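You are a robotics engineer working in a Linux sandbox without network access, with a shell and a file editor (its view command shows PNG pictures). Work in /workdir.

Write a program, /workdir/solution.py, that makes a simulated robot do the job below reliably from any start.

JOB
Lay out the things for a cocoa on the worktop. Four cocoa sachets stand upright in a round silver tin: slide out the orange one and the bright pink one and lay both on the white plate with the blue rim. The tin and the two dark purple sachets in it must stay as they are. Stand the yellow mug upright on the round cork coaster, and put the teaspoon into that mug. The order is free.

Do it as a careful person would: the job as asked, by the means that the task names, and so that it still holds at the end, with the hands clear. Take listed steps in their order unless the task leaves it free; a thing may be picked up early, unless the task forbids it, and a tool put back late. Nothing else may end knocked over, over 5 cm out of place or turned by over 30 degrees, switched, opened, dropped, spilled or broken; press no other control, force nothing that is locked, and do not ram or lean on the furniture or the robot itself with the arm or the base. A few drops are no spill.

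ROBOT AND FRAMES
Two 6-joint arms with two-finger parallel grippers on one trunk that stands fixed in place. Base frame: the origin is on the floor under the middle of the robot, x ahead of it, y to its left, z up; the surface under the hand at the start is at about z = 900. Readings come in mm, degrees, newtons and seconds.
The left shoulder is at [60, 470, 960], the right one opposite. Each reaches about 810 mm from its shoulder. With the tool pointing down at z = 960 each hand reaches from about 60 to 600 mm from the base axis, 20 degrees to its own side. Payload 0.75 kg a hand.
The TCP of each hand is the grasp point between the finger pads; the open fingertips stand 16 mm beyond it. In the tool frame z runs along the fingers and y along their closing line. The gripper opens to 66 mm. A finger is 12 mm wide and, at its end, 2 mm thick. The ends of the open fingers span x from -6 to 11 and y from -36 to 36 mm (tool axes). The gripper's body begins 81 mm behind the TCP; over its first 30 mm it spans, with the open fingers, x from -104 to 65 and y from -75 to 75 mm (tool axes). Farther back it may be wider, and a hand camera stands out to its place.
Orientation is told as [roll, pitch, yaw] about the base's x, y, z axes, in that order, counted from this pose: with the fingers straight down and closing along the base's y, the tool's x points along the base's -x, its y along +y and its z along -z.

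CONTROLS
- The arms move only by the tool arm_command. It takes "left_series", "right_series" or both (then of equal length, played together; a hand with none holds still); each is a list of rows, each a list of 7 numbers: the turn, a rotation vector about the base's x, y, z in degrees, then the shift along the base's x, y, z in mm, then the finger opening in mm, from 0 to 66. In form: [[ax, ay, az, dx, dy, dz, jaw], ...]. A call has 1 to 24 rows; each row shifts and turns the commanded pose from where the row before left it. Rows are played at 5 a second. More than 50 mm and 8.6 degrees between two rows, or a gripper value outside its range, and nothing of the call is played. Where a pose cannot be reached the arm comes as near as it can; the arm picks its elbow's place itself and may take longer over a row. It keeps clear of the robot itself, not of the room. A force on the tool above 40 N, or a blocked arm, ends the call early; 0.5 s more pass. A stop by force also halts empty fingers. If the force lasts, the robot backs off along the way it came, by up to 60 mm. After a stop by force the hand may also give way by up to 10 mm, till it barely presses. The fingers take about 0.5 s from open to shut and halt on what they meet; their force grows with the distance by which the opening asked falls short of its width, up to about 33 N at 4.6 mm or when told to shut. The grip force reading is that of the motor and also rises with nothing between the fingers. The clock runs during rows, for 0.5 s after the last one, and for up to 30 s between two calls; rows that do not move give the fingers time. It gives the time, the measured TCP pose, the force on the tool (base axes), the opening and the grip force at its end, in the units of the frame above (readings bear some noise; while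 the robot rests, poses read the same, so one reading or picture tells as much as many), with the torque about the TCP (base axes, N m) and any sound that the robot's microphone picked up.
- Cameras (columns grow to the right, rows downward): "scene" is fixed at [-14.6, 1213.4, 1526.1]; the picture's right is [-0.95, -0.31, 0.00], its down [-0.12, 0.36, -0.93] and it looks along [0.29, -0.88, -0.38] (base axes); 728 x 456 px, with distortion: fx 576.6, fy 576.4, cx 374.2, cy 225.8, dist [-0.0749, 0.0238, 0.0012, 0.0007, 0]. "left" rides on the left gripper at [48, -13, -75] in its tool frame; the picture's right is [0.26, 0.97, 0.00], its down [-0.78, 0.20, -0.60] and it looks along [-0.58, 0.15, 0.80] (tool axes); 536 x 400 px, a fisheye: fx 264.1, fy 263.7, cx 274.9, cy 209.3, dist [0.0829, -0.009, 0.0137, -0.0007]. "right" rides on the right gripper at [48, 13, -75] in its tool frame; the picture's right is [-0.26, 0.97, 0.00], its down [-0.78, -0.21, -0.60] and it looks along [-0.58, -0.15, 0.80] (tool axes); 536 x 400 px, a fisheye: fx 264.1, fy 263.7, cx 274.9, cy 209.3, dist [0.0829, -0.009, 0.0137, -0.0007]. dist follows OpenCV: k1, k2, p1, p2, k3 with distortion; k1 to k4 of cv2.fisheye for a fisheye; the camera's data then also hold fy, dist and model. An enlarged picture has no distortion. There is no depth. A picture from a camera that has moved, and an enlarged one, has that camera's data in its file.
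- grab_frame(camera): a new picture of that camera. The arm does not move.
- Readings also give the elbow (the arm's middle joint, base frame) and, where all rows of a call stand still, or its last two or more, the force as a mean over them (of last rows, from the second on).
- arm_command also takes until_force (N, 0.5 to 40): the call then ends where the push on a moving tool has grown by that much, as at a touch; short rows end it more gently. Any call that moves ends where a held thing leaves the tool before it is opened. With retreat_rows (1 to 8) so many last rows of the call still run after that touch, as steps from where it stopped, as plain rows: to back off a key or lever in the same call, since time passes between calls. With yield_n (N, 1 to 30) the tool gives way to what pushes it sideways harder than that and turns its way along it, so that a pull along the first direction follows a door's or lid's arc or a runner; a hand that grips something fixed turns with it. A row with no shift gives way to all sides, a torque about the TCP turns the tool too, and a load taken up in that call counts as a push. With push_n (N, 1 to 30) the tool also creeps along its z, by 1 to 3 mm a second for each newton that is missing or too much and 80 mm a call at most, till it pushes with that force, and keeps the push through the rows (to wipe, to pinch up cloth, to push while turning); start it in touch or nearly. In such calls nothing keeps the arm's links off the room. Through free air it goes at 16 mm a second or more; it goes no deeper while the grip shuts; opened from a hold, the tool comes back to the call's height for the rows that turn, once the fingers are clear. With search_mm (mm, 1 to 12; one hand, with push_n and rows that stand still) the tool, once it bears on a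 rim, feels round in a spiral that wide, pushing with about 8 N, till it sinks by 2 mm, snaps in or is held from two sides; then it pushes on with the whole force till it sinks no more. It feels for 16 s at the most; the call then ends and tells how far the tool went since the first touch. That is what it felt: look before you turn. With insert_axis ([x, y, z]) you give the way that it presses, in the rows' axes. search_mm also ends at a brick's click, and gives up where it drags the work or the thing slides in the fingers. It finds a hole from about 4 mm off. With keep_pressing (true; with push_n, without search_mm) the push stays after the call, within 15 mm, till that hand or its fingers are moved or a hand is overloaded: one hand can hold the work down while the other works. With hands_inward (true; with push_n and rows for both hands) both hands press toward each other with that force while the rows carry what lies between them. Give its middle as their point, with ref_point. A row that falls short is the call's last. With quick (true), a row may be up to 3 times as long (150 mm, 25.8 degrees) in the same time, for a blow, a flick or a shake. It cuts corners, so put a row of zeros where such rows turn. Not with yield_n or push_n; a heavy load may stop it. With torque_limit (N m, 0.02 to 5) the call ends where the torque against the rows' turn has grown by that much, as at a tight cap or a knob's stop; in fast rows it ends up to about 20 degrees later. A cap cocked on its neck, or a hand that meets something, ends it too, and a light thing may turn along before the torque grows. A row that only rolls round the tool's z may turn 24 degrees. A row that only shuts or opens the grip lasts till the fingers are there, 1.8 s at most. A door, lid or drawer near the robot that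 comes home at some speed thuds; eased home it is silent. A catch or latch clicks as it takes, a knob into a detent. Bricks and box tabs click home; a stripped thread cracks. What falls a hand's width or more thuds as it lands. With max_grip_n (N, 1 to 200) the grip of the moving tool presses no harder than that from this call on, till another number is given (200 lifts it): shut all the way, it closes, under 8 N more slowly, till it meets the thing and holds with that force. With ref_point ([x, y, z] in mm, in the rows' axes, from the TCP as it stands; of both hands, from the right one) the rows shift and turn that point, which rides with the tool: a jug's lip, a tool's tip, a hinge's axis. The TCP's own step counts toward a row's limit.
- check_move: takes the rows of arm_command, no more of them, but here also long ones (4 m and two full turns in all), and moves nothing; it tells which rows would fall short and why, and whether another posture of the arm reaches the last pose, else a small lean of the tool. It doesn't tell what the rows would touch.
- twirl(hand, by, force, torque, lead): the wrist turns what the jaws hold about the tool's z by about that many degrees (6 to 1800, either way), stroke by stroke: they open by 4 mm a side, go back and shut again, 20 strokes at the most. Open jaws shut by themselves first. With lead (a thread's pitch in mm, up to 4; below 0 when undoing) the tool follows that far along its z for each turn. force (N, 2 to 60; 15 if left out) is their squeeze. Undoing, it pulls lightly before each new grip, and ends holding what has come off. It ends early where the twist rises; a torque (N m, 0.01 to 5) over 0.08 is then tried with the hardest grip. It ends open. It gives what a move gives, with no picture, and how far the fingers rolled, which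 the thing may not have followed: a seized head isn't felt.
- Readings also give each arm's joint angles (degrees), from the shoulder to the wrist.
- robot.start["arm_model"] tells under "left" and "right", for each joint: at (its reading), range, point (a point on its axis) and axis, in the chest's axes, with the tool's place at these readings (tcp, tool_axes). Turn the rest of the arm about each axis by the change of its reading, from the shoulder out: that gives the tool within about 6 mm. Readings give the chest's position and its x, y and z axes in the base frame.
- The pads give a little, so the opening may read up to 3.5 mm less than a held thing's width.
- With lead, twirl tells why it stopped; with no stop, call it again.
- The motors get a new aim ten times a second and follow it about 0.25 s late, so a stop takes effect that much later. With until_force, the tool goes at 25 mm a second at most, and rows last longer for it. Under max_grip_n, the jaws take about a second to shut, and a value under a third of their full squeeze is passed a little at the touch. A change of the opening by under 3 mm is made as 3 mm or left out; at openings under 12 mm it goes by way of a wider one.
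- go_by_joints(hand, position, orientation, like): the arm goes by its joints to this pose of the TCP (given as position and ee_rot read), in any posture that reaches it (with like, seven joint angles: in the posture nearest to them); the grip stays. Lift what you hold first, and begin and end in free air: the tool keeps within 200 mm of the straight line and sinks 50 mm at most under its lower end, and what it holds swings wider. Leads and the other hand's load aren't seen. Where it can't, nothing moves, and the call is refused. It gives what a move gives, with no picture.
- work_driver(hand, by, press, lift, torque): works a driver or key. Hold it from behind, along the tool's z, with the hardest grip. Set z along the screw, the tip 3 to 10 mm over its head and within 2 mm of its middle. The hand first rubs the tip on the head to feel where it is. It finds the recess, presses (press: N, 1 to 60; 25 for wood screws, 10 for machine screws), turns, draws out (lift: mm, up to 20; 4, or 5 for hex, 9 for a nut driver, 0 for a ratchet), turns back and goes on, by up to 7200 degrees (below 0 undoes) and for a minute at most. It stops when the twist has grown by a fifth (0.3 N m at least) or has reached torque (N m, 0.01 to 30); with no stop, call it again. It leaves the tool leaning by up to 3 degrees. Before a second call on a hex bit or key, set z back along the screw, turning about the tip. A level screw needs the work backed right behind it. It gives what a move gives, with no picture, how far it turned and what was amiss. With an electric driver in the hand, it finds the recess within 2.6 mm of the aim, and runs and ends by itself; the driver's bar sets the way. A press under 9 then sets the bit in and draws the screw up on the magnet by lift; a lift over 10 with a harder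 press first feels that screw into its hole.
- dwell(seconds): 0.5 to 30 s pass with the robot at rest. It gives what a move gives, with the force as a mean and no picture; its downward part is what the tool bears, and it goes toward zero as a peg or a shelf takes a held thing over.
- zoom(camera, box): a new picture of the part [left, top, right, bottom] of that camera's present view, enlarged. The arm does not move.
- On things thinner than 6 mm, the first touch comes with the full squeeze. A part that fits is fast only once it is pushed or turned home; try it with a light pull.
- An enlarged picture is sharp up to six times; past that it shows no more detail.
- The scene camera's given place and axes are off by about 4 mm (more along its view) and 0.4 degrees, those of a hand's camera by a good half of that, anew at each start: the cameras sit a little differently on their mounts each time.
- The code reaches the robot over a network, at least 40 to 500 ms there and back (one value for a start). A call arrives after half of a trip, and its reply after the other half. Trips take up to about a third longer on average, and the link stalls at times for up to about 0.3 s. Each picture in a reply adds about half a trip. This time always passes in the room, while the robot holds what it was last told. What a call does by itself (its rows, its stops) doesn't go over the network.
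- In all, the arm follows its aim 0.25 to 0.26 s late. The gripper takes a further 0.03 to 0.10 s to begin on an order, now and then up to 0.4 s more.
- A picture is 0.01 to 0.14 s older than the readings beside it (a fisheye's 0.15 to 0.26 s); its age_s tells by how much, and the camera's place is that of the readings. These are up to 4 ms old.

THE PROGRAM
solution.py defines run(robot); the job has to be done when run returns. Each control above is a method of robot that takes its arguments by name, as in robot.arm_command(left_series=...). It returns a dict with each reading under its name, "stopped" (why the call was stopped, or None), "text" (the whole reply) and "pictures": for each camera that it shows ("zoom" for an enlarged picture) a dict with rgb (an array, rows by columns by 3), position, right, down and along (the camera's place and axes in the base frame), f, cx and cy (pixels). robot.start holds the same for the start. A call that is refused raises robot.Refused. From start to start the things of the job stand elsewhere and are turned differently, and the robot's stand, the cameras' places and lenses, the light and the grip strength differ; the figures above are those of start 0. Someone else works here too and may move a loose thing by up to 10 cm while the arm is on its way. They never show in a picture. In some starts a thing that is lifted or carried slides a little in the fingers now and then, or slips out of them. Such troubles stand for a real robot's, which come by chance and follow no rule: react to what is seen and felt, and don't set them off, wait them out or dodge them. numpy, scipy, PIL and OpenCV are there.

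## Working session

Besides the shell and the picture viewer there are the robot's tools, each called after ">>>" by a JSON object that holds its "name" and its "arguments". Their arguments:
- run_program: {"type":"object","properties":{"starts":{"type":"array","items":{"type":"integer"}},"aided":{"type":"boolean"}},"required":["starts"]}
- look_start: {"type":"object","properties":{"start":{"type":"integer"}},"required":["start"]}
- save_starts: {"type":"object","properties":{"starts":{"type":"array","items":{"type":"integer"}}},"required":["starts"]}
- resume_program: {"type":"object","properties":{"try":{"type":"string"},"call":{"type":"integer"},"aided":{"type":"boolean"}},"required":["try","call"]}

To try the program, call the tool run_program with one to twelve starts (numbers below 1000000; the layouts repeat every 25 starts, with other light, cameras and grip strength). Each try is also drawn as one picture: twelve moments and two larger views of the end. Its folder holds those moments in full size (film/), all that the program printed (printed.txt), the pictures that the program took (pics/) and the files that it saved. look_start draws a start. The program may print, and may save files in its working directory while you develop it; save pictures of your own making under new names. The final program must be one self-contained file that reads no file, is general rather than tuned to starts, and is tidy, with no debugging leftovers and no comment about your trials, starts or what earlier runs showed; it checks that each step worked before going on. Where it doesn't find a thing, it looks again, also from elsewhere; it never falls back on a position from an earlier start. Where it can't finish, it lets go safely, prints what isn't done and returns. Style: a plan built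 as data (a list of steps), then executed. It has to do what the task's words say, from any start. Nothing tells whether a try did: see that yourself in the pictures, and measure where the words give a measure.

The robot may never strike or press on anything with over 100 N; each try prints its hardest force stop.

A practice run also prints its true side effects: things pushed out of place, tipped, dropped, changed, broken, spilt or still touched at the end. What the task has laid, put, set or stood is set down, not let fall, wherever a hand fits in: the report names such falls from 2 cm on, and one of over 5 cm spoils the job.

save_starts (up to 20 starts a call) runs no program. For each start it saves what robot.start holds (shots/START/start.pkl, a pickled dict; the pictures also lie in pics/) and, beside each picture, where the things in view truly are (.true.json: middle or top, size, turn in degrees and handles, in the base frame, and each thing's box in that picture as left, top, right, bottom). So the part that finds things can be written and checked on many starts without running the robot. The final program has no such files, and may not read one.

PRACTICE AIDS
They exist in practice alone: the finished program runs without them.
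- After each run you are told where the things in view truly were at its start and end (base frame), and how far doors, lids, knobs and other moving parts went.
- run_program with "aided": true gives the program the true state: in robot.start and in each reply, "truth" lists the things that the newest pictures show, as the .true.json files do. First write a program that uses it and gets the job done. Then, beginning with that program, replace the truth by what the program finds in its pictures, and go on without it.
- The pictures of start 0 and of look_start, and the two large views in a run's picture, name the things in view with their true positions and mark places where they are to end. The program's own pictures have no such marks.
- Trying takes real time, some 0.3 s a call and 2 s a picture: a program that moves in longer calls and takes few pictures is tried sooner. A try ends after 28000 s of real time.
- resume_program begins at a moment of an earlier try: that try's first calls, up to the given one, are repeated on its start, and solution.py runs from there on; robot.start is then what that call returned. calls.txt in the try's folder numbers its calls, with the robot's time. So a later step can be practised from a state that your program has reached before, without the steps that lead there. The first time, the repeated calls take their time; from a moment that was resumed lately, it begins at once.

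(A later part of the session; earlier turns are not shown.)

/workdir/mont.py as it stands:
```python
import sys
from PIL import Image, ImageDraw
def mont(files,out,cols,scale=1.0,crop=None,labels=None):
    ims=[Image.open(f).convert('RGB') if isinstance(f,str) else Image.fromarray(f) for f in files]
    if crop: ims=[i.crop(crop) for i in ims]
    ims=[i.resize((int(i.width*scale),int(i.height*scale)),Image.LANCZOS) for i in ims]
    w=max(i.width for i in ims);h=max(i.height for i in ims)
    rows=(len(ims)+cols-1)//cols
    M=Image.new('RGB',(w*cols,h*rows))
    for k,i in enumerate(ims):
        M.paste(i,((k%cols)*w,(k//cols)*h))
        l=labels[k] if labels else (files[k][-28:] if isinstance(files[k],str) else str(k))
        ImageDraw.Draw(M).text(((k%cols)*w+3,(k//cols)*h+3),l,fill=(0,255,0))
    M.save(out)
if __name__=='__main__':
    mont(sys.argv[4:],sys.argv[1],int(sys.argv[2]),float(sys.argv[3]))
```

View /workdir/v/a.png

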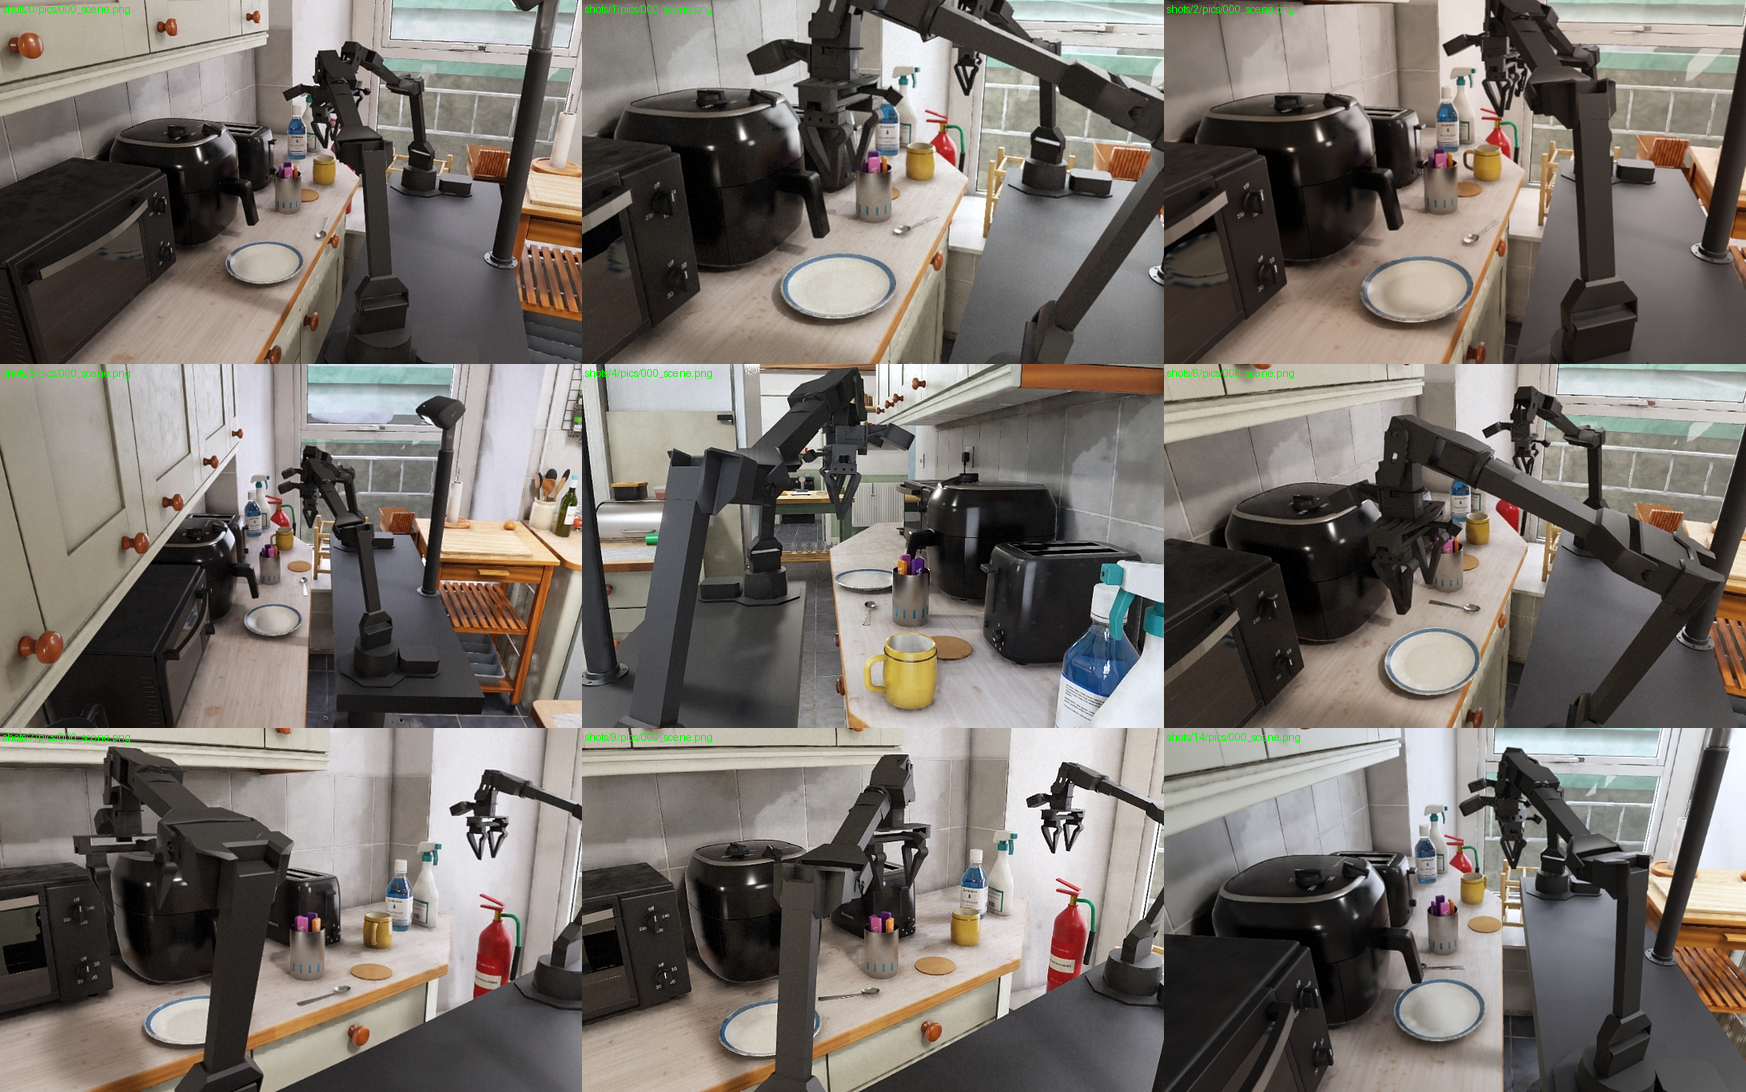

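View /workdir/v/b.png

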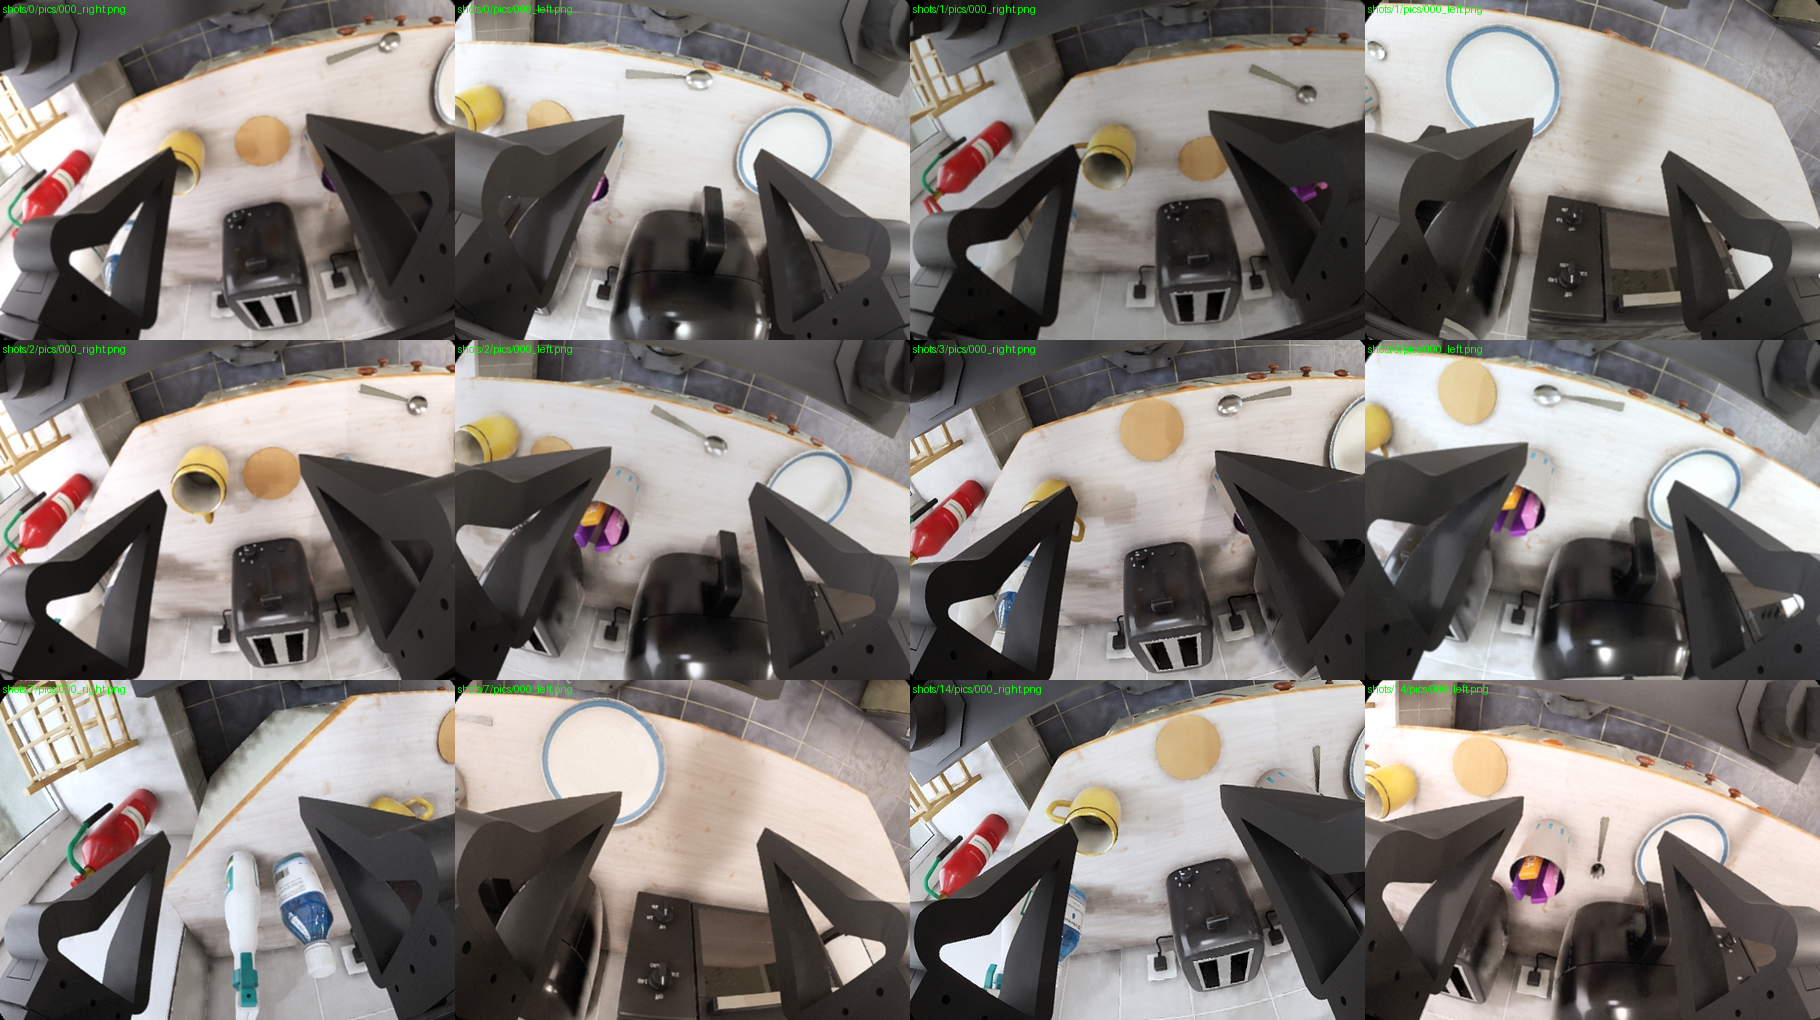

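```bash
cd /workdir; cat > lib.py <<'E'
import numpy as np, cv2, json, pickle
from scipy.spatial.transform import Rotation as Rot
def camR(p): 
    R=np.array([p['right'],p['down'],p['along']],float).T
    u,s,vt=np.linalg.svd(R); return u@vt
def proj_c(p,X):
    X=np.atleast_2d(X).astype(float); f=p['f']; fy=p.get('fy',f); m=p.get('model'); d=p.get('dist')
    if m=='fisheye':
        r=np.hypot(X[:,0],X[:,1])+1e-12; t=np.arctan2(r,X[:,2])
        td=t*(1+d[0]*t**2+d[1]*t**4+d[2]*t**6+d[3]*t**8)
        x=X[:,0]/r*td;y=X[:,1]/r*td
    else:
        x=X[:,0]/X[:,2];y=X[:,1]/X[:,2]
        if m=='radial':
            r2=x*x+y*y;k=1+d[0]*r2+d[1]*r2**2+d[4]*r2**3
            x,y=x*k+2*d[2]*x*y+d[3]*(r2+2*x*x), y*k+d[2]*(r2+2*y*y)+2*d[3]*x*y
    return np.c_[f*x+p['cx'],fy*y+p['cy']]
def proj(p,X,R=None,t=None):
    R=camR(p) if R is None else R; t=np.array(p['position']) if t is None else t
    return proj_c(p,(np.atleast_2d(X)-t)@R)
def rays_c(p,uv):
    uv=np.atleast_2d(uv).astype(float); f=p['f']; fy=p.get('fy',f); m=p.get('model'); d=p.get('dist')
    x=(uv[:,0]-p['cx'])/f;y=(uv[:,1]-p['cy'])/fy
    if m=='fisheye':
        td=np.hypot(x,y)+1e-12;t=td.copy()
        for _ in range(8):
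            t-=(t*(1+d[0]*t**2+d[1]*t**4+d[2]*t**6+d[3]*t**8)-td)/(1+3*d[0]*t**2+5*d[1]*t**4+7*d[2]*t**6+9*d[3]*t**8)
        return np.c_[x/td*np.sin(t),y/td*np.sin(t),np.cos(t)]
    if m=='radial':
        q=cv2.undistortPoints(np.c_[x,y].reshape(-1,1,2),np.eye(3),np.array(d,float)).reshape(-1,2);x,y=q.T
    v=np.c_[x,y,np.ones_like(x)];return v/np.linalg.norm(v,axis=1,keepdims=True)
def load_start(s):
    d=pickle.load(open(f'shots/{s}/start.pkl','rb'))
    tr={c:json.load(open(f'shots/{s}/pics/000_{c}.true.json'))['things'] for c in ['scene','left','right']}
    return d,tr
E
cat > t1.py <<'E'
from lib import *
from scipy.optimize import least_squares
np.set_printoptions(precision=1,suppress=True)
def circ(c,r,z): 
    a=np.linspace(0,2*np.pi,90);return np.c_[c[0]+r*np.cos(a),c[1]+r*np.sin(a),np.full(90,z)]
d,tr=load_start(0); print(d.keys())
for s in range(25):
    d,tr=load_start(s)
    for c in ['left','right','scene']:
        p=d['pictures'][c] if 'pictures' in d else d[c]
        out=[]
        for t in tr[c]:
            if 'box' not in t: continue
            if t['name']=='cork coaster': P=np.r_[circ(t['centre'],50,900),circ(t['centre'],50,905)]
            elif t['name']=='sachet tin': P=np.r_[circ(t['centre'],40,900),circ(t['centre'],40,1015)]
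            elif t['name']=='side plate': P=circ(t['centre'],93,919)
            else: continue
            uv=proj(p,P); out.append((t['name'][:6],np.array(t['box'])-np.r_[uv.min(0),uv.max(0)]))
        print(s,c,*out)
    print('  ',d['pictures']['scene']['position'] if 'pictures' in d else d['scene']['position'])
    if s>8: break
E
python3 t1.py
```

```text
dict_keys(['stopped', 'text', 'time', 'left_position', 'left_ee_rot', 'left_contact_force', 'left_torque', 'left_opening', 'left_gripper_force', 'left_joint angles', 'left_elbow', 'right_position', 'right_ee_rot', 'right_contact_force', 'right_torque', 'right_opening', 'right_gripper_force', 'right_joint angles', 'right_elbow', 'chest position', 'chest axes', 'pictures', 'arm_model'])
0 left ('side p', array([-1.1, -4.4,  1.9, -1.7])) ('cork c', array([  5. ,   6.4,   3.5, -16.2])) ('sachet', array([48.7, 22.8,  3.3,  6.8]))
0 right ('side p', array([-29.1, -41.2,  11.3,   2.9])) ('cork c', array([ 2.9,  1.2,  2.2, -0.4])) ('sachet', array([  1. ,  -3.4, -41.1,  -4.4]))
0 scene ('side p', array([-1. , -0.6,  1.3,  1.7])) ('cork c', array([16.6, -1.1,  0.6, -1.4])) ('sachet', array([ 0.3, -0.3,  1. , -0.6]))
   [ -14.6 1213.4 1526.1]
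1 left ('side p', array([-17.6, -19.1,  -1.5,  -8.8])) ('cork c', array([  0.4,  -6.9, -25.8, -46.2])) ('sachet', array([  7.1, -16.8,  -3.6,  -0.9]))
1 right ('side p', array([-10.5,  -8.9,   2.4,   4. ])) ('cork c', array([ 1.3, -4.5, -1. , -4.2])) ('sachet', array([74.2, 79. , -6.4, -5.2]))
1 scene ('side p', array([-6.2,  3.5, -2.9,  6.3])) ('cork c', array([36. ,  5.6, -3.9,  1.5])) ('sachet', array([-3.7,  4.8, -4. ,  3.3]))
   [  92.2  933.6 1337.9]
2 left ('side p', array([ -2.2,  -8.1,  -1.5, -14.3])) ('cork c', array([ -4. ,  -0.1, -11.9, -37. ])) ('sachet', array([11.4,  2.1, -5. ,  2.4]))
2 right ('side p', array([-26.9, -22.5, -10. ,  13.2])) ('cork c', array([-3.2, -0. , -2.6, -0.3])) ('sachet', array([ 10.8,   1.3, -43.4, -80.2]))
2 scene ('side p', array([ 0.3, -4. ,  1.5, -1.7])) ('cork c', array([15.1, -2.6, -1.2, -3.7])) ('sachet', array([-0.3, -2.7, -0.9, -4. ]))
   [ 107.3  969.5 1347.1]
3 left ('side p', array([ -7.7, -17.6,  -3.1, -12.5])) ('cork c', array([-18.6, -30.5,   1.5, -11.1])) ('sachet', array([ 10. , -18.2,  -5.6, -15. ]))
3 right ('side p', array([-39.9, -10.5, -14.1,   5.8])) ('cork c', array([-17.4,   8.3, -15.6,   6.8])) ('sachet', array([-17.6,  20. , -62.9,   6.6]))
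3 scene ('side p', array([-2.2,  2.9, -0.1,  4.3])) ('cork c', array([-0.2,  2.7, -0.5,  2.9])) ('sachet', array([-0.9,  4.7, -0.9,  2.6]))
   [ 244.7 1631.4 1745. ]
4 left ('side p', array([  1.7,  -4.2,   7.1, -10.5])) ('cork c', array([  9. , -11.4,  -9.8, -53.8])) ('sachet', array([25.1, -5.7,  8. , -7.1]))
4 right ('side p', array([-19.4, -38.3,   8.1,   2.5])) ('cork c', array([8.3, 1.9, 8.5, 2.6])) ('sachet', array([ 31.7,   1.2, -18.5,  -0.6]))
4 scene ('side p', array([ 2.8, -1.2, -7.4,  2.2])) ('cork c', array([17.2, -1.7,  4.1, -2. ])) ('sachet', array([ 4. , -1.2,  3.8, -2.3]))
   [ 230.7 -821.4 1260.5]
5 left ('side p', array([-11.8, -21. ,  -6.8, -19.9])) ('cork c', array([-13.9, -10. , -16.5, -36.7])) ('sachet', array([  6.9,  -8.5, -10.1,  -7.4]))
5 right ('side p', array([-11.8, -33.9, -17.8, -18. ])) ('cork c', array([13.7, -3.5, 14.4, -0.5])) ('sachet', array([ 24. , -11.6, -21.8, -89.1]))
5 scene ('side p', array([ 2.8, -2.9, -1.7, -1. ])) ('cork c', array([ 1.6, -2.4,  1.6, -2. ])) ('sachet', array([ 2.7, -0. ,  2.4, -2.5]))
   [-646.1  925.6 1401.7]
6 left ('side p', array([-28.7,  -9.8,  -8.8,   1.2])) ('cork c', array([  1.5,  18.9, -25.5, -19.8])) ('sachet', array([  5.7,   1.3, -13.2, -13.3]))
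6 right ('side p', array([-34.6,  -4. ,  -6.2,  26.9])) ('cork c', array([-5.5, 19.6, -6.9, 18.7]))
6 scene ('side p', array([-0.1,  0.2,  3.2,  1.7])) ('cork c', array([21.7,  0.7, -0.3,  1. ])) ('sachet', array([ 0.2,  0.8,  0.1, -0.7]))
   [  92.9  869.6 1443.8]
7 left ('side p', array([-16.3,  -6.5,  -1.4,   7.3])) ('cork c', array([24.1, 41.2, -9.4, -3.2]))
7 right ('cork c', array([-17.5, -18.8,   9.3,   9.5]))
7 scene ('side p', array([  1.4,  -2.8, -45. ,   0.4])) ('cork c', array([ 3.5, -2.4,  3.2, -3.6]))
   [-371.4  678.4 1308.7]
8 left ('side p', array([-4.2,  1.9, -3.6,  6.4])) ('cork c', array([-4.1,  2.7,  4.1, 12.3])) ('sachet', array([15.5,  7.5, -2.6,  5.5]))
8 right ('side p', array([-28.8, -53.8,  11.6,  -5. ])) ('cork c', array([-8.1, -9.2, -6.6, -7.4])) ('sachet', array([  0.6, -13.6, -33.5, -85.6]))
8 scene ('side p', array([ -3.1,   4.4, -12.7,   7.7])) ('cork c', array([-3.1,  4.8, -3.2,  4.3])) ('sachet', array([-2.8,  6.2, -3.7,  5. ]))
   [-332.   745.5 1257.7]
9 left ('side p', array([-11.9,  -8.6,  -7.7,  -7.4])) ('cork c', array([-15.4, -11.6,  -6.4,  -1.7])) ('sachet', array([33.4,  0.3, -9.6, -2.3]))
9 right ('cork c', array([-24.3, -19.3,  -4.2,   2.7])) ('sachet', array([-18.5, -20.9, -50. , -17.5]))
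9 scene ('side p', array([ 2.4, -1.5,  4.6,  1.7])) ('cork c', array([ 2.5, -1.5,  1.8, -1.3])) ('sachet', array([ 2.6,  1. ,  2. , -1.8]))
   [-365.   653.8 1393.6]
```

```bash
cd /workdir; python3 mont.py v/a.png 2 1.25 shots/{4,9,3,5}/pics/000_scene.png; cat shots/7/pics/000_scene.true.json | python3 -c "
import json,sys
for t in json.load(sys.stdin)['things']:
    if 'sachet' not in t['name']: print(t)"; cat shots/7/pics/000_right.true.json | python3 -c "
import json,sys
for t in json.load(sys.stdin)['things']:
    if 'sachet' not in t['name']: print(t)"
```

```text
{'name': 'side plate', 'centre': [348.0, 362.0, 910.0], 'size': [190.0, 181.0, 20.0], 'yaw': 100.0, 'tilt': 0, 'foot_top_z': [900.0, 920.0], 'box': [179, 334, 263, 397]}
{'name': 'mug', 'centre': [460.0, -223.0, 944.0], 'size': [116.0, 78.0, 88.0], 'yaw': 124.0, 'tilt': 0, 'foot_top_z': [900.0, 988.0], 'handles': [[432.0, -181.0, 950.0]], 'box': [454, 230, 491, 277]}
{'name': 'cork coaster', 'centre': [337.0, -77.0, 902.0], 'size': [100.0, 100.0, 5.0], 'yaw': 84.0, 'tilt': 0, 'foot_top_z': [900.0, 905.0], 'box': [438, 295, 491, 316]}
{'name': 'teaspoon', 'centre': [300.0, 99.0, 904.0], 'size': [134.0, 24.0, 8.0], 'yaw': -93.0, 'tilt': 0, 'foot_top_z': [900.0, 908.0], 'box': [371, 322, 438, 349]}
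{'name': 'second spray bottle trigger', 'centre': [490.0, -506.0, 1125.0], 'handles': [[483.0, -504.0, 1120.0]], 'moves': 'turns', 'axis': [-0.26, -0.97, 0.0], 'pivot': [494.0, -507.0, 1148.0], 'now': -0.0, 'shut_open': [0.0, 20.0], 'box': [540, 153, 548, 172]}
{'name': 'lid', 'centre': [548.0, -415.0, 1101.0], 'size': [38.0, 38.0, 30.0], 'yaw': -160.0, 'tilt': 0, 'foot_top_z': [1086.0, 1116.0], 'box': [493, 164, 509, 179]}
{'name': 'mini oven heat dial', 'centre': [551.0, 502.0, 1095.0], 'handles': [[548.0, 502.0, 1095.0]], 'moves': 'turns', 'axis': [1.0, 0.0, 0.0], 'pivot': [562.0, 502.0, 1095.0], 'now': 0.0, 'shut_open': [0.0, 240.0], 'box': [86, 220, 110, 244]}
{'name': 'spray bottle', 'centre': [525.0, -515.0, 1035.0], 'size': [111.0, 58.0, 270.0], 'yaw': -15.0, 'tilt': 0, 'foot_top_z': [900.0, 1170.0], 'box': [515, 142, 553, 251]}
{'name': 'mouthwash bottle', 'centre': [548.0, -415.0, 1006.0], 'size': [76.0, 76.0, 213.0], 'yaw': -160.0, 'tilt': 0, 'foot_top_z': [900.0, 1113.0], 'box': [481, 178, 517, 256]}
{'name': 'mini oven timer', 'centre': [551.0, 502.0, 975.0], 'handles': [[548.0, 502.0, 975.0]], 'moves': 'turns', 'axis': [1.0, 0.0, 0.0], 'pivot': [562.0, 502.0, 975.0], 'now': 0.0, 'shut_open': [0.0, 210.0], 'box': [96, 293, 119, 318]}
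{'name': 'mini oven door', 'centre': [561.0, 706.0, 1062.0], 'handles': [[516.0, 706.0, 1135.0]], 'moves': 'turns', 'axis': [0.0, -1.0, 0.0], 'pivot': [568.0, 655.0, 934.0], 'now': 0.0, 'shut_open': [0.0, 86.0], 'box': [-4, 195, 74, 358]}
{'name': 'air fryer heat dial', 'centre': [627.0, 295.0, 1198.0], 'handles': [[627.0, 295.0, 1200.0]], 'moves': 'turns', 'axis': [0.0, 0.0, -1.0], 'pivot': [627.0, 295.0, 1189.0], 'now': 0.0, 'shut_open': [0.0, 240.0]}
{'name': 'air fryer basket', 'centre': [572.0, 250.0, 990.0], 'handles': [[456.0, 250.0, 990.0]], 'moves': 'slides', 'axis': [-1.0, 0.0, 0.0], 'now': 0.0, 'shut_open': [0.0, 200.0], 'box': [179, 227, 274, 319]}
{'name': 'cutlery unit top drawer', 'centre': [491.0, 541.0, 771.0], 'handles': [[276.0, 540.0, 792.0]], 'moves': 'slides', 'axis': [-1.0, 0.0, 0.0], 'now': 0.0, 'shut_open': [0.0, 376.0], 'box': [150, 402, 313, 466]}
{'name': 'side plate', 'centre': [348.0, 362.0, 910.0], 'size': [190.0, 181.0, 20.0], 'yaw': 100.0, 'tilt': 0, 'foot_top_z': [900.0, 920.0]}
{'name': 'mug', 'centre': [460.0, -223.0, 944.0], 'size': [116.0, 78.0, 88.0], 'yaw': 124.0, 'tilt': 0, 'foot_top_z': [900.0, 988.0], 'handles': [[432.0, -181.0, 950.0]], 'box': [433, 131, 512, 167]}
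{'name': 'cork coaster', 'centre': [337.0, -77.0, 902.0], 'size': [100.0, 100.0, 5.0], 'yaw': 84.0, 'tilt': 0, 'foot_top_z': [900.0, 905.0], 'box': [499, 14, 575, 110]}
{'name': 'teaspoon', 'centre': [300.0, 99.0, 904.0], 'size': [134.0, 24.0, 8.0], 'yaw': -93.0, 'tilt': 0, 'foot_top_z': [900.0, 908.0]}
{'name': 'second spray bottle trigger', 'centre': [490.0, -506.0, 1125.0], 'handles': [[483.0, -504.0, 1120.0]], 'moves': 'turns', 'axis': [-0.26, -0.97, 0.0], 'pivot': [494.0, -507.0, 1148.0], 'now': -0.0, 'shut_open': [0.0, 20.0], 'box': [283, 320, 300, 364]}
{'name': 'lid', 'centre': [548.0, -415.0, 1101.0], 'size': [38.0, 38.0, 30.0], 'yaw': -160.0, 'tilt': 0, 'foot_top_z': [1086.0, 1116.0], 'box': [357, 311, 399, 352]}
{'name': 'mini oven heat dial', 'centre': [551.0, 502.0, 1095.0], 'handles': [[548.0, 502.0, 1095.0]], 'moves': 'turns', 'axis': [1.0, 0.0, 0.0], 'pivot': [562.0, 502.0, 1095.0], 'now': 0.0, 'shut_open': [0.0, 240.0]}
{'name': 'spray bottle', 'centre': [525.0, -515.0, 1035.0], 'size': [111.0, 58.0, 270.0], 'yaw': -15.0, 'tilt': 0, 'foot_top_z': [900.0, 1170.0], 'box': [264, 201, 310, 404]}
{'name': 'mouthwash bottle', 'centre': [548.0, -415.0, 1006.0], 'size': [76.0, 76.0, 213.0], 'yaw': -160.0, 'tilt': 0, 'foot_top_z': [900.0, 1113.0], 'box': [318, 202, 395, 325]}
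{'name': 'mini oven timer', 'centre': [551.0, 502.0, 975.0], 'handles': [[548.0, 502.0, 975.0]], 'moves': 'turns', 'axis': [1.0, 0.0, 0.0], 'pivot': [562.0, 502.0, 975.0], 'now': 0.0, 'shut_open': [0.0, 210.0]}
{'name': 'mini oven door', 'centre': [561.0, 706.0, 1062.0], 'handles': [[516.0, 706.0, 1135.0]], 'moves': 'turns', 'axis': [0.0, -1.0, 0.0], 'pivot': [568.0, 655.0, 934.0], 'now': 0.0, 'shut_open': [0.0, 86.0]}
{'name': 'air fryer heat dial', 'centre': [627.0, 295.0, 1198.0], 'handles': [[627.0, 295.0, 1200.0]], 'moves': 'turns', 'axis': [0.0, 0.0, -1.0], 'pivot': [627.0, 295.0, 1189.0], 'now': 0.0, 'shut_open': [0.0, 240.0]}
{'name': 'air fryer basket', 'centre': [572.0, 250.0, 990.0], 'handles': [[456.0, 250.0, 990.0]], 'moves': 'slides', 'axis': [-1.0, 0.0, 0.0], 'now': 0.0, 'shut_open': [0.0, 200.0], 'box': [588, 155, 610, 192]}
{'name': 'cutlery unit top drawer', 'centre': [491.0, 541.0, 771.0], 'handles': [[276.0, 540.0, 792.0]], 'moves': 'slides', 'axis': [-1.0, 0.0, 0.0], 'now': 0.0, 'shut_open': [0.0, 376.0]}
```

View /workdir/v/a.png

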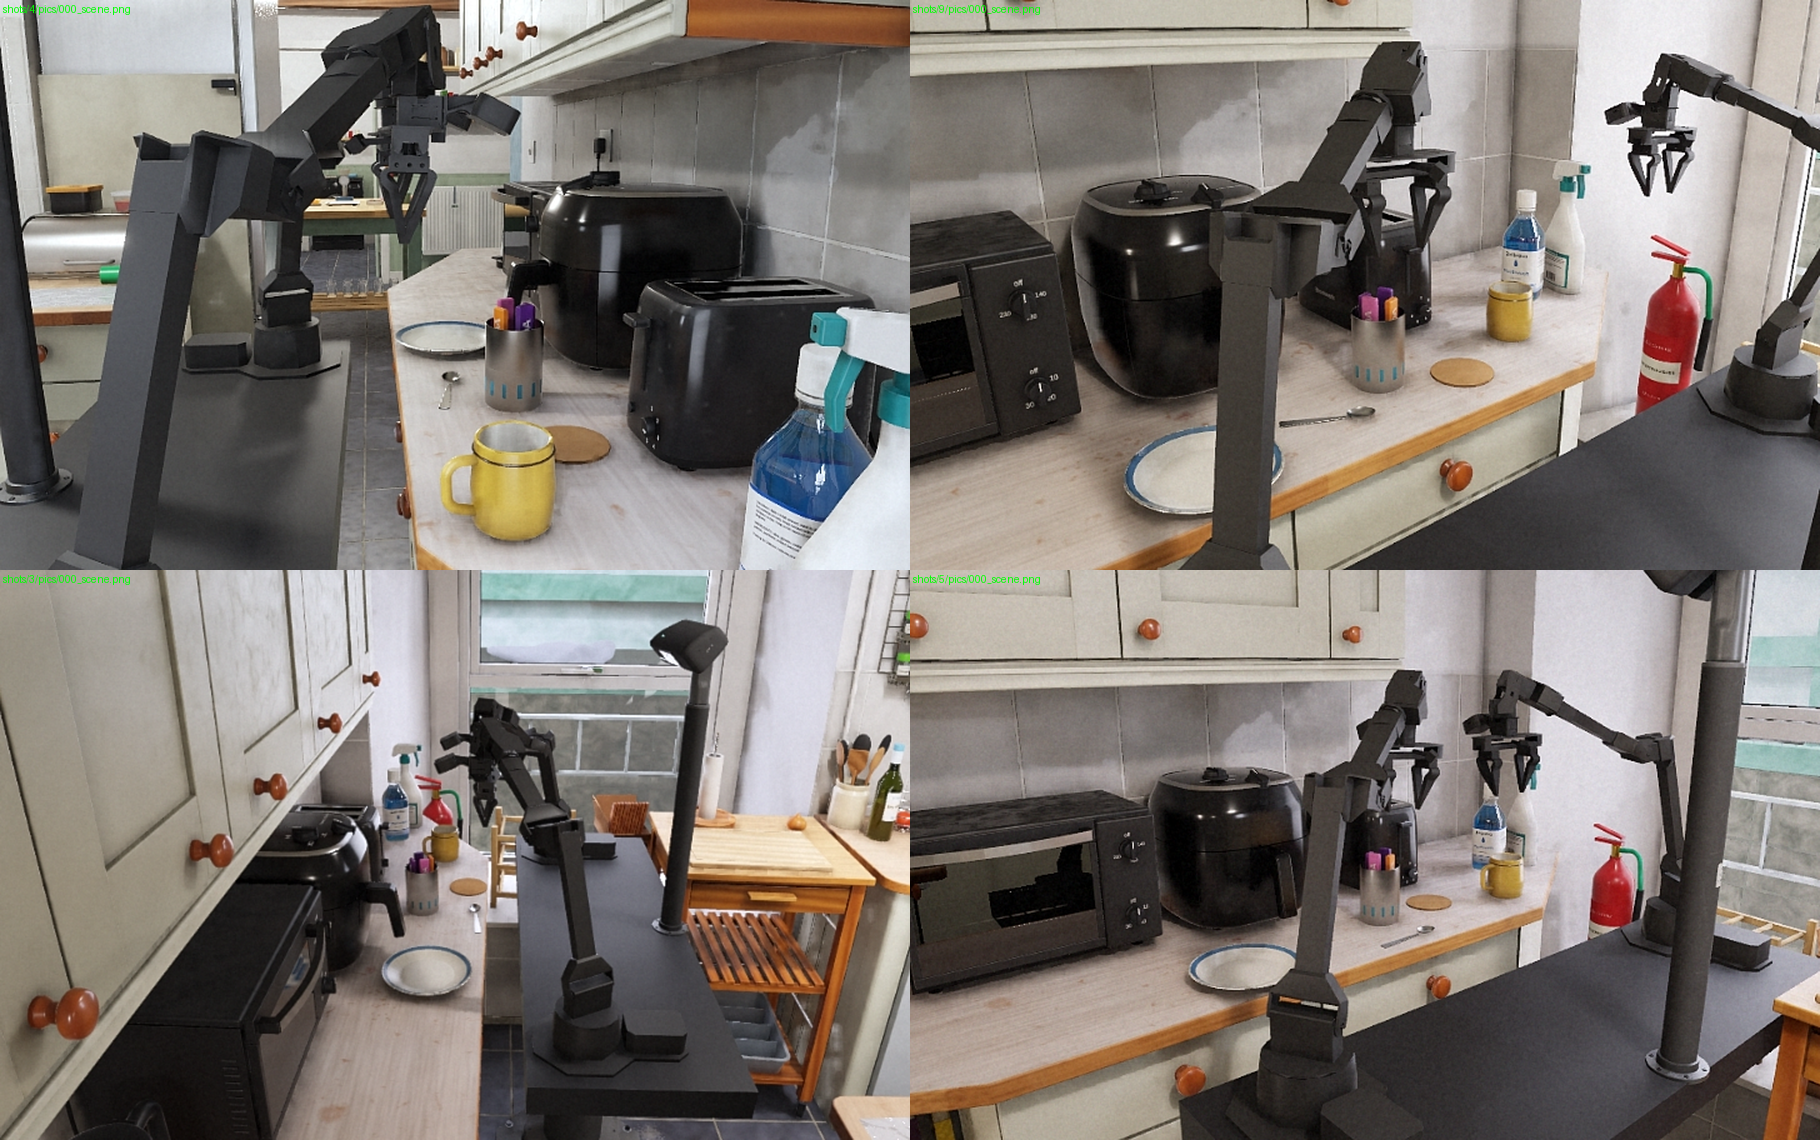

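```bash
cd /workdir; cat > base.py <<'E'
import numpy as np, cv2, pickle, time
from scipy.spatial.transform import Rotation as Rot
np.set_printoptions(precision=1,suppress=True,linewidth=200)
R0=np.diag([-1.,1,-1])
def rpy(a): return Rot.from_euler('xyz',a,degrees=True).as_matrix()@R0
LOG=[]
class Arm:
    def __init__(s,robot,h):
        s.r=robot;s.h=h;s.last=robot.start;s.p,s.R=s.pose();s.jaw=s.last[h+'_opening']
    def pose(s): return np.array(s.last[s.h+'_position']),rpy(s.last[s.h+'_ee_rot'])
    def move(s,p,R=None,jaw=None,step=30,hold=0,**kw):
        p=np.array(p,float);R=s.R if R is None else R; jaw=s.jaw if jaw is None else jaw
        rv=Rot.from_matrix(R@s.R.T).as_rotvec(degrees=True);d=p-s.p
        n=int(max(1,np.ceil(np.linalg.norm(d)/step),np.ceil(np.linalg.norm(rv)/8)))
        rows=[[*map(float,rv/n),*map(float,d/n),float(jaw)]]*n+[[0,0,0,0,0,0,float(jaw)]]*hold
        while rows:
            t=time.time()
            r=s.r.arm_command(**{s.h+'_series':rows[:24]},**kw);rows=rows[24:]
            s.last=r
            if r['stopped']: print('STOP',r['stopped']);break
        s.p,s.R,s.jaw=p,R,jaw
        q,Q=s.pose()
        print(s.h,'cmd',p,'err',q-p,'roterr',Rot.from_matrix(Q@R.T).as_rotvec(degrees=True),'F',r[s.h+'_contact_force'],'q',r[s.h+'_joint angles'],'open',r[s.h+'_opening'],r[s.h+'_gripper_force'],'t',r['time'],list(r.get('pictures',{})),'real %.1f'%(time.time()-t))
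        LOG.append(('move',s.h,r))
        return r
    def grab(s,cam=None):
        t=time.time();r=s.r.grab_frame(camera=cam or s.h);LOG.append(('grab',s.h,r));print(' grab real %.1f'%(time.time()-t));return r
    def zoom(s,box,cam=None):
        t=time.time();r=s.r.zoom(camera=cam or s.h,box=box);LOG.append(('zoom',s.h,r));print(' zoom real %.1f'%(time.time()-t));return r
def truth(r,name): return [t for t in r['truth'] if t['name']==name] if isinstance(r['truth'],list) else [t for t in r['truth']['things'] if t['name']==name]
E
cat base.py > solution.py; cat >> solution.py <<'E'
def run(robot):
    print(type(robot.start['truth']), str(robot.start['truth'])[:600])
    print([a for a in dir(robot) if not a.startswith('_')])
    L=Arm(robot,'left');Rr=Arm(robot,'right')
    r=Rr.move([300,-200,1150]);print(r['text']);print(r.keys())
    r=Rr.grab();print(r['text']);print(r.keys())
    Rr.move([340,-183,1080],hold=2)
    r=Rr.grab()
    r=Rr.zoom([175,130,375,280]);print(r['text']);print({k:(v if k!='rgb' else v.shape) for k,v in r['pictures']['zoom'].items()})
    L.move([400,50,1150],hold=2);L.grab()
    L.move([400,50,1090],hold=2);L.grab()
    L.zoom([175,100,375,250])
    L.move([400,50,1090],jaw=25,hold=2);L.grab()
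    L.move([400,50,1090],jaw=0,hold=2);L.grab()
    L.move([300,146,1090],jaw=66,hold=2);L.grab()
    L.move([295,146,980],jaw=66,hold=2);L.grab()
    L.zoom([125,20,425,250])
    L.zoom([100,100,600,400],'scene')
    r=robot.check_move(left_series=[[0,0,0,0,0,400,66]]);print(r['text']);print(r.keys())
    pickle.dump(LOG,open('log.pkl','wb'))
E
```

```text
(no output)
```

>>> {"name": "run_program", "arguments": {"starts": [2], "aided": true}}

```text
start 2: the program ran to its end; ended at 16 s after 21 calls; force stops 0; side effects: none; picture: runs/003_start2/film.png
truly, at the start (base frame, mm): cocoa sachet middle [399.0, 41.0, 971.0], turned -67.0 degrees; side plate middle [351.0, 391.0, 910.0], turned 88.0 degrees; cocoa sachet middle [411.0, 71.0, 974.0], turned -157.0 degrees; mug middle [375.0, -183.0, 944.0], turned -4.0 degrees; cork coaster middle [398.0, -75.0, 902.0], turned -92.0 degrees; teaspoon middle [295.0, 146.0, 904.0], turned 74.0 degrees; cocoa sachet middle [429.0, 29.0, 974.0], turned 23.0 degrees; cocoa sachet middle [441.0, 59.0, 971.0], turned 113.0 degrees; sachet tin middle [420.0, 50.0, 957.0], turned 0.0 degrees; air fryer timer middle [561.0, 238.0, 1188.0], turned to 0.0 degrees (shut 0.0, open 210.0); toaster browning dial middle [536.0, -140.0, 938.0], turned to 100.0 degrees (shut 0.0, open 250.0); toaster cancel button middle [540.0, -80.0, 938.0], slid to -0.0 (shut 0.0, open 2.0); air fryer basket middle [572.0, 250.0, 990.0], slid to 0.0 (shut 0.0, open 200.0); air fryer heat dial middle [627.0, 295.0, 1198.0], turned to 0.0 degrees (shut 0.0, open 240.0); toaster lever middle [646.0, -110.0, 1026.0], slid to -0.0 (shut 0.0, open 76.0); lid middle [548.0, -415.0, 1101.0], turned -160.0 degrees
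truly, at the end (base frame, mm): cocoa sachet middle [399.0, 41.0, 971.0], turned -67.0 degrees; side plate middle [351.0, 391.0, 910.0], turned 88.0 degrees; cocoa sachet middle [411.0, 71.0, 974.0], turned -157.0 degrees; mug middle [375.0, -183.0, 944.0], turned -4.0 degrees; cork coaster middle [398.0, -75.0, 902.0], turned -92.0 degrees; teaspoon middle [295.0, 146.0, 904.0], turned 74.0 degrees; toaster browning dial middle [536.0, -140.0, 938.0], turned to 100.0 degrees (shut 0.0, open 250.0); cocoa sachet middle [429.0, 29.0, 974.0], turned 23.0 degrees; toaster cancel button middle [540.0, -80.0, 938.0], slid to -0.0 (shut 0.0, open 2.0); sachet tin middle [420.0, 50.0, 957.0], turned 0.0 degrees; cocoa sachet middle [441.0, 59.0, 971.0], turned 113.0 degrees; lid middle [548.0, -415.0, 1101.0], turned -160.0 degrees; toaster lever middle [646.0, -110.0, 1026.0], slid to -0.0 (shut 0.0, open 76.0); mouthwash bottle middle [548.0, -415.0, 1006.0], turned -160.0 degrees; second spray bottle trigger middle [489.0, -506.0, 1125.0], turned to -0.0 degrees (shut 0.0, open 20.0); toaster middle [677.0, -110.0, 995.0], turned -90.0 degrees
truly, parts that move: air fryer timer turns from 0 (shut) to 210 (open) degrees: 0 at the start, 0 to 0 on the way, 0 at the end; toaster browning dial turns from 0 (shut) to 250 (open) degrees: 100 at the start, 100 to 100 on the way, 100 at the end; toaster cancel button slides from 0 (shut) to 2 (open) mm: -0 at the start, -0 to -0 on the way, -0 at the end; air fryer basket slides from 0 (shut) to 200 (open) mm: 0 at the start, 0 to 0 on the way, 0 at the end; air fryer heat dial turns from 0 (shut) to 240 (open) degrees: 0 at the start, 0 to 0 on the way, 0 at the end; toaster lever slides from 0 (shut) to 76 (open) mm: -0 at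 the start, -0 to -0 on the way, -0 at the end; second spray bottle trigger turns from 0 (shut) to 20 (open) degrees: -0 at the start, -0 to -0 on the way, -0 at the end
on: [0.1, 0.0, 960.0]
chest axes: [[1.0, 0.0, 0.0], [0.0, 1.0, 0.0], [0.0, 0.0, 1.0]]
dict_keys(['stopped', 'text', 'time', 'left_position', 'left_ee_rot', 'left_contact_force', 'left_torque', 'left_opening', 'left_gripper_force', 'left_joint angles', 'left_elbow', 'right_position', 'right_ee_rot', 'right_contact_force', 'right_torque', 'right_opening', 'right_gripper_force', 'right_joint angles', 'right_elbow', "right joints allow a turn about the tool's z of", 'chest position', 'chest axes', 'truth', 'pictures'])
 grab real 2.3
taken
dict_keys(['stopped', 'text', 'taken', 'truth', 'pictures'])
right cmd [ 340. -183. 1080.] err [-2.6 -4.1  6.7] roterr [ 0.9 -0.5 -0. ] F [1.9, 2.7, 7.8] q [45.5, 7.3, 0.0, 75.7, 0.2, 96.7, 45.4] open 66.0 0.0 t 3.4 [] real 5.1
 grab real 1.9
 zoom real 1.9
2.52 times; it has an f, cx and cy of its own
{'position': array([ 289.5, -175. , 1162.2]), 'right': array([0.3, 1. , 0. ]), 'down': array([ 0.8, -0.2,  0.6]), 'along': array([ 0.6, -0.1, -0.8]), 'f': 666.1, 'cx': 267.5, 'cy': 279.9, 'age_s': 0.227, 'rgb': (536, 536, 3)}
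left cmd [ 400.   50. 1150.] err [-98.2  52.9  18.6] roterr [-0.1 -0.2  0. ] F [-13.5, 19.1, -18.8] q [56.7, 29.0, 0.0, 25.4, -0.1, 126.2, 56.4] open 66.0 0.1 t 5.0 [] real 2.2
 grab real 2.3
left cmd [ 400.   50. 1090.] err [-95.5  49.6   5.1] roterr [0.9 0.7 0.1] F [14.0, -20.4, 11.5] q [56.5, 20.2, 0.0, 55.5, 0.1, 106.2, 56.4] open 66.0 0.0 t 6.8 [] real 4.3
 grab real 1.6
 zoom real 1.7
left cmd [ 400.   50. 1090.] err [-95.6  49.4   4.6] roterr [ 0.7  0.5 -0. ] F [13.7, -20.9, 10.9] q [56.6, 20.0, 0.0, 56.0, 0.1, 105.6, 56.4] open 25.2 0.1 t 8.9 [] real 3.5
 grab real 1.6
left cmd [ 400.   50. 1090.] err [-96.6  50.6   4.9] roterr [ 0.9  0.7 -0. ] F [-1.4, 2.0, -7.4] q [56.6, 19.9, 0.0, 56.0, 0.1, 106.0, 56.4] open 0.0 24.2 t 10.7 [] real 2.8
 grab real 1.9
left cmd [ 300.  146. 1090.] err [-96.2  51.1  14.3] roterr [ 0.3  0.2 -0. ] F [7.4, -11.4, 7.4] q [62.1, -8.4, 0.0, 91.0, 0.2, 98.5, 61.9] open 66.0 0.1 t 13.1 [] real 3.9
 grab real 1.4
left cmd [295. 146. 980.] err [-97.7  55.2  20.5] roterr [-0.5 -0.2  0. ] F [4.5, -6.0, 5.9] q [62.9, -9.4, 0.0, 112.0, 0.2, 77.6, 62.6] open 66.0 0.0 t 15.3 [] real 3.3
 grab real 1.4
 zoom real 1.6
 zoom real 2.2
left hand would fall short: row 1 (row 1: joint 5 at its end (1 is at the shoulder); short by 162.0 mm and 0.0 degrees; no clear posture reaches the last pose from here)
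dict_keys(['stopped', 'text', 'left hand would fall short', 'truth', 'pictures'])
```

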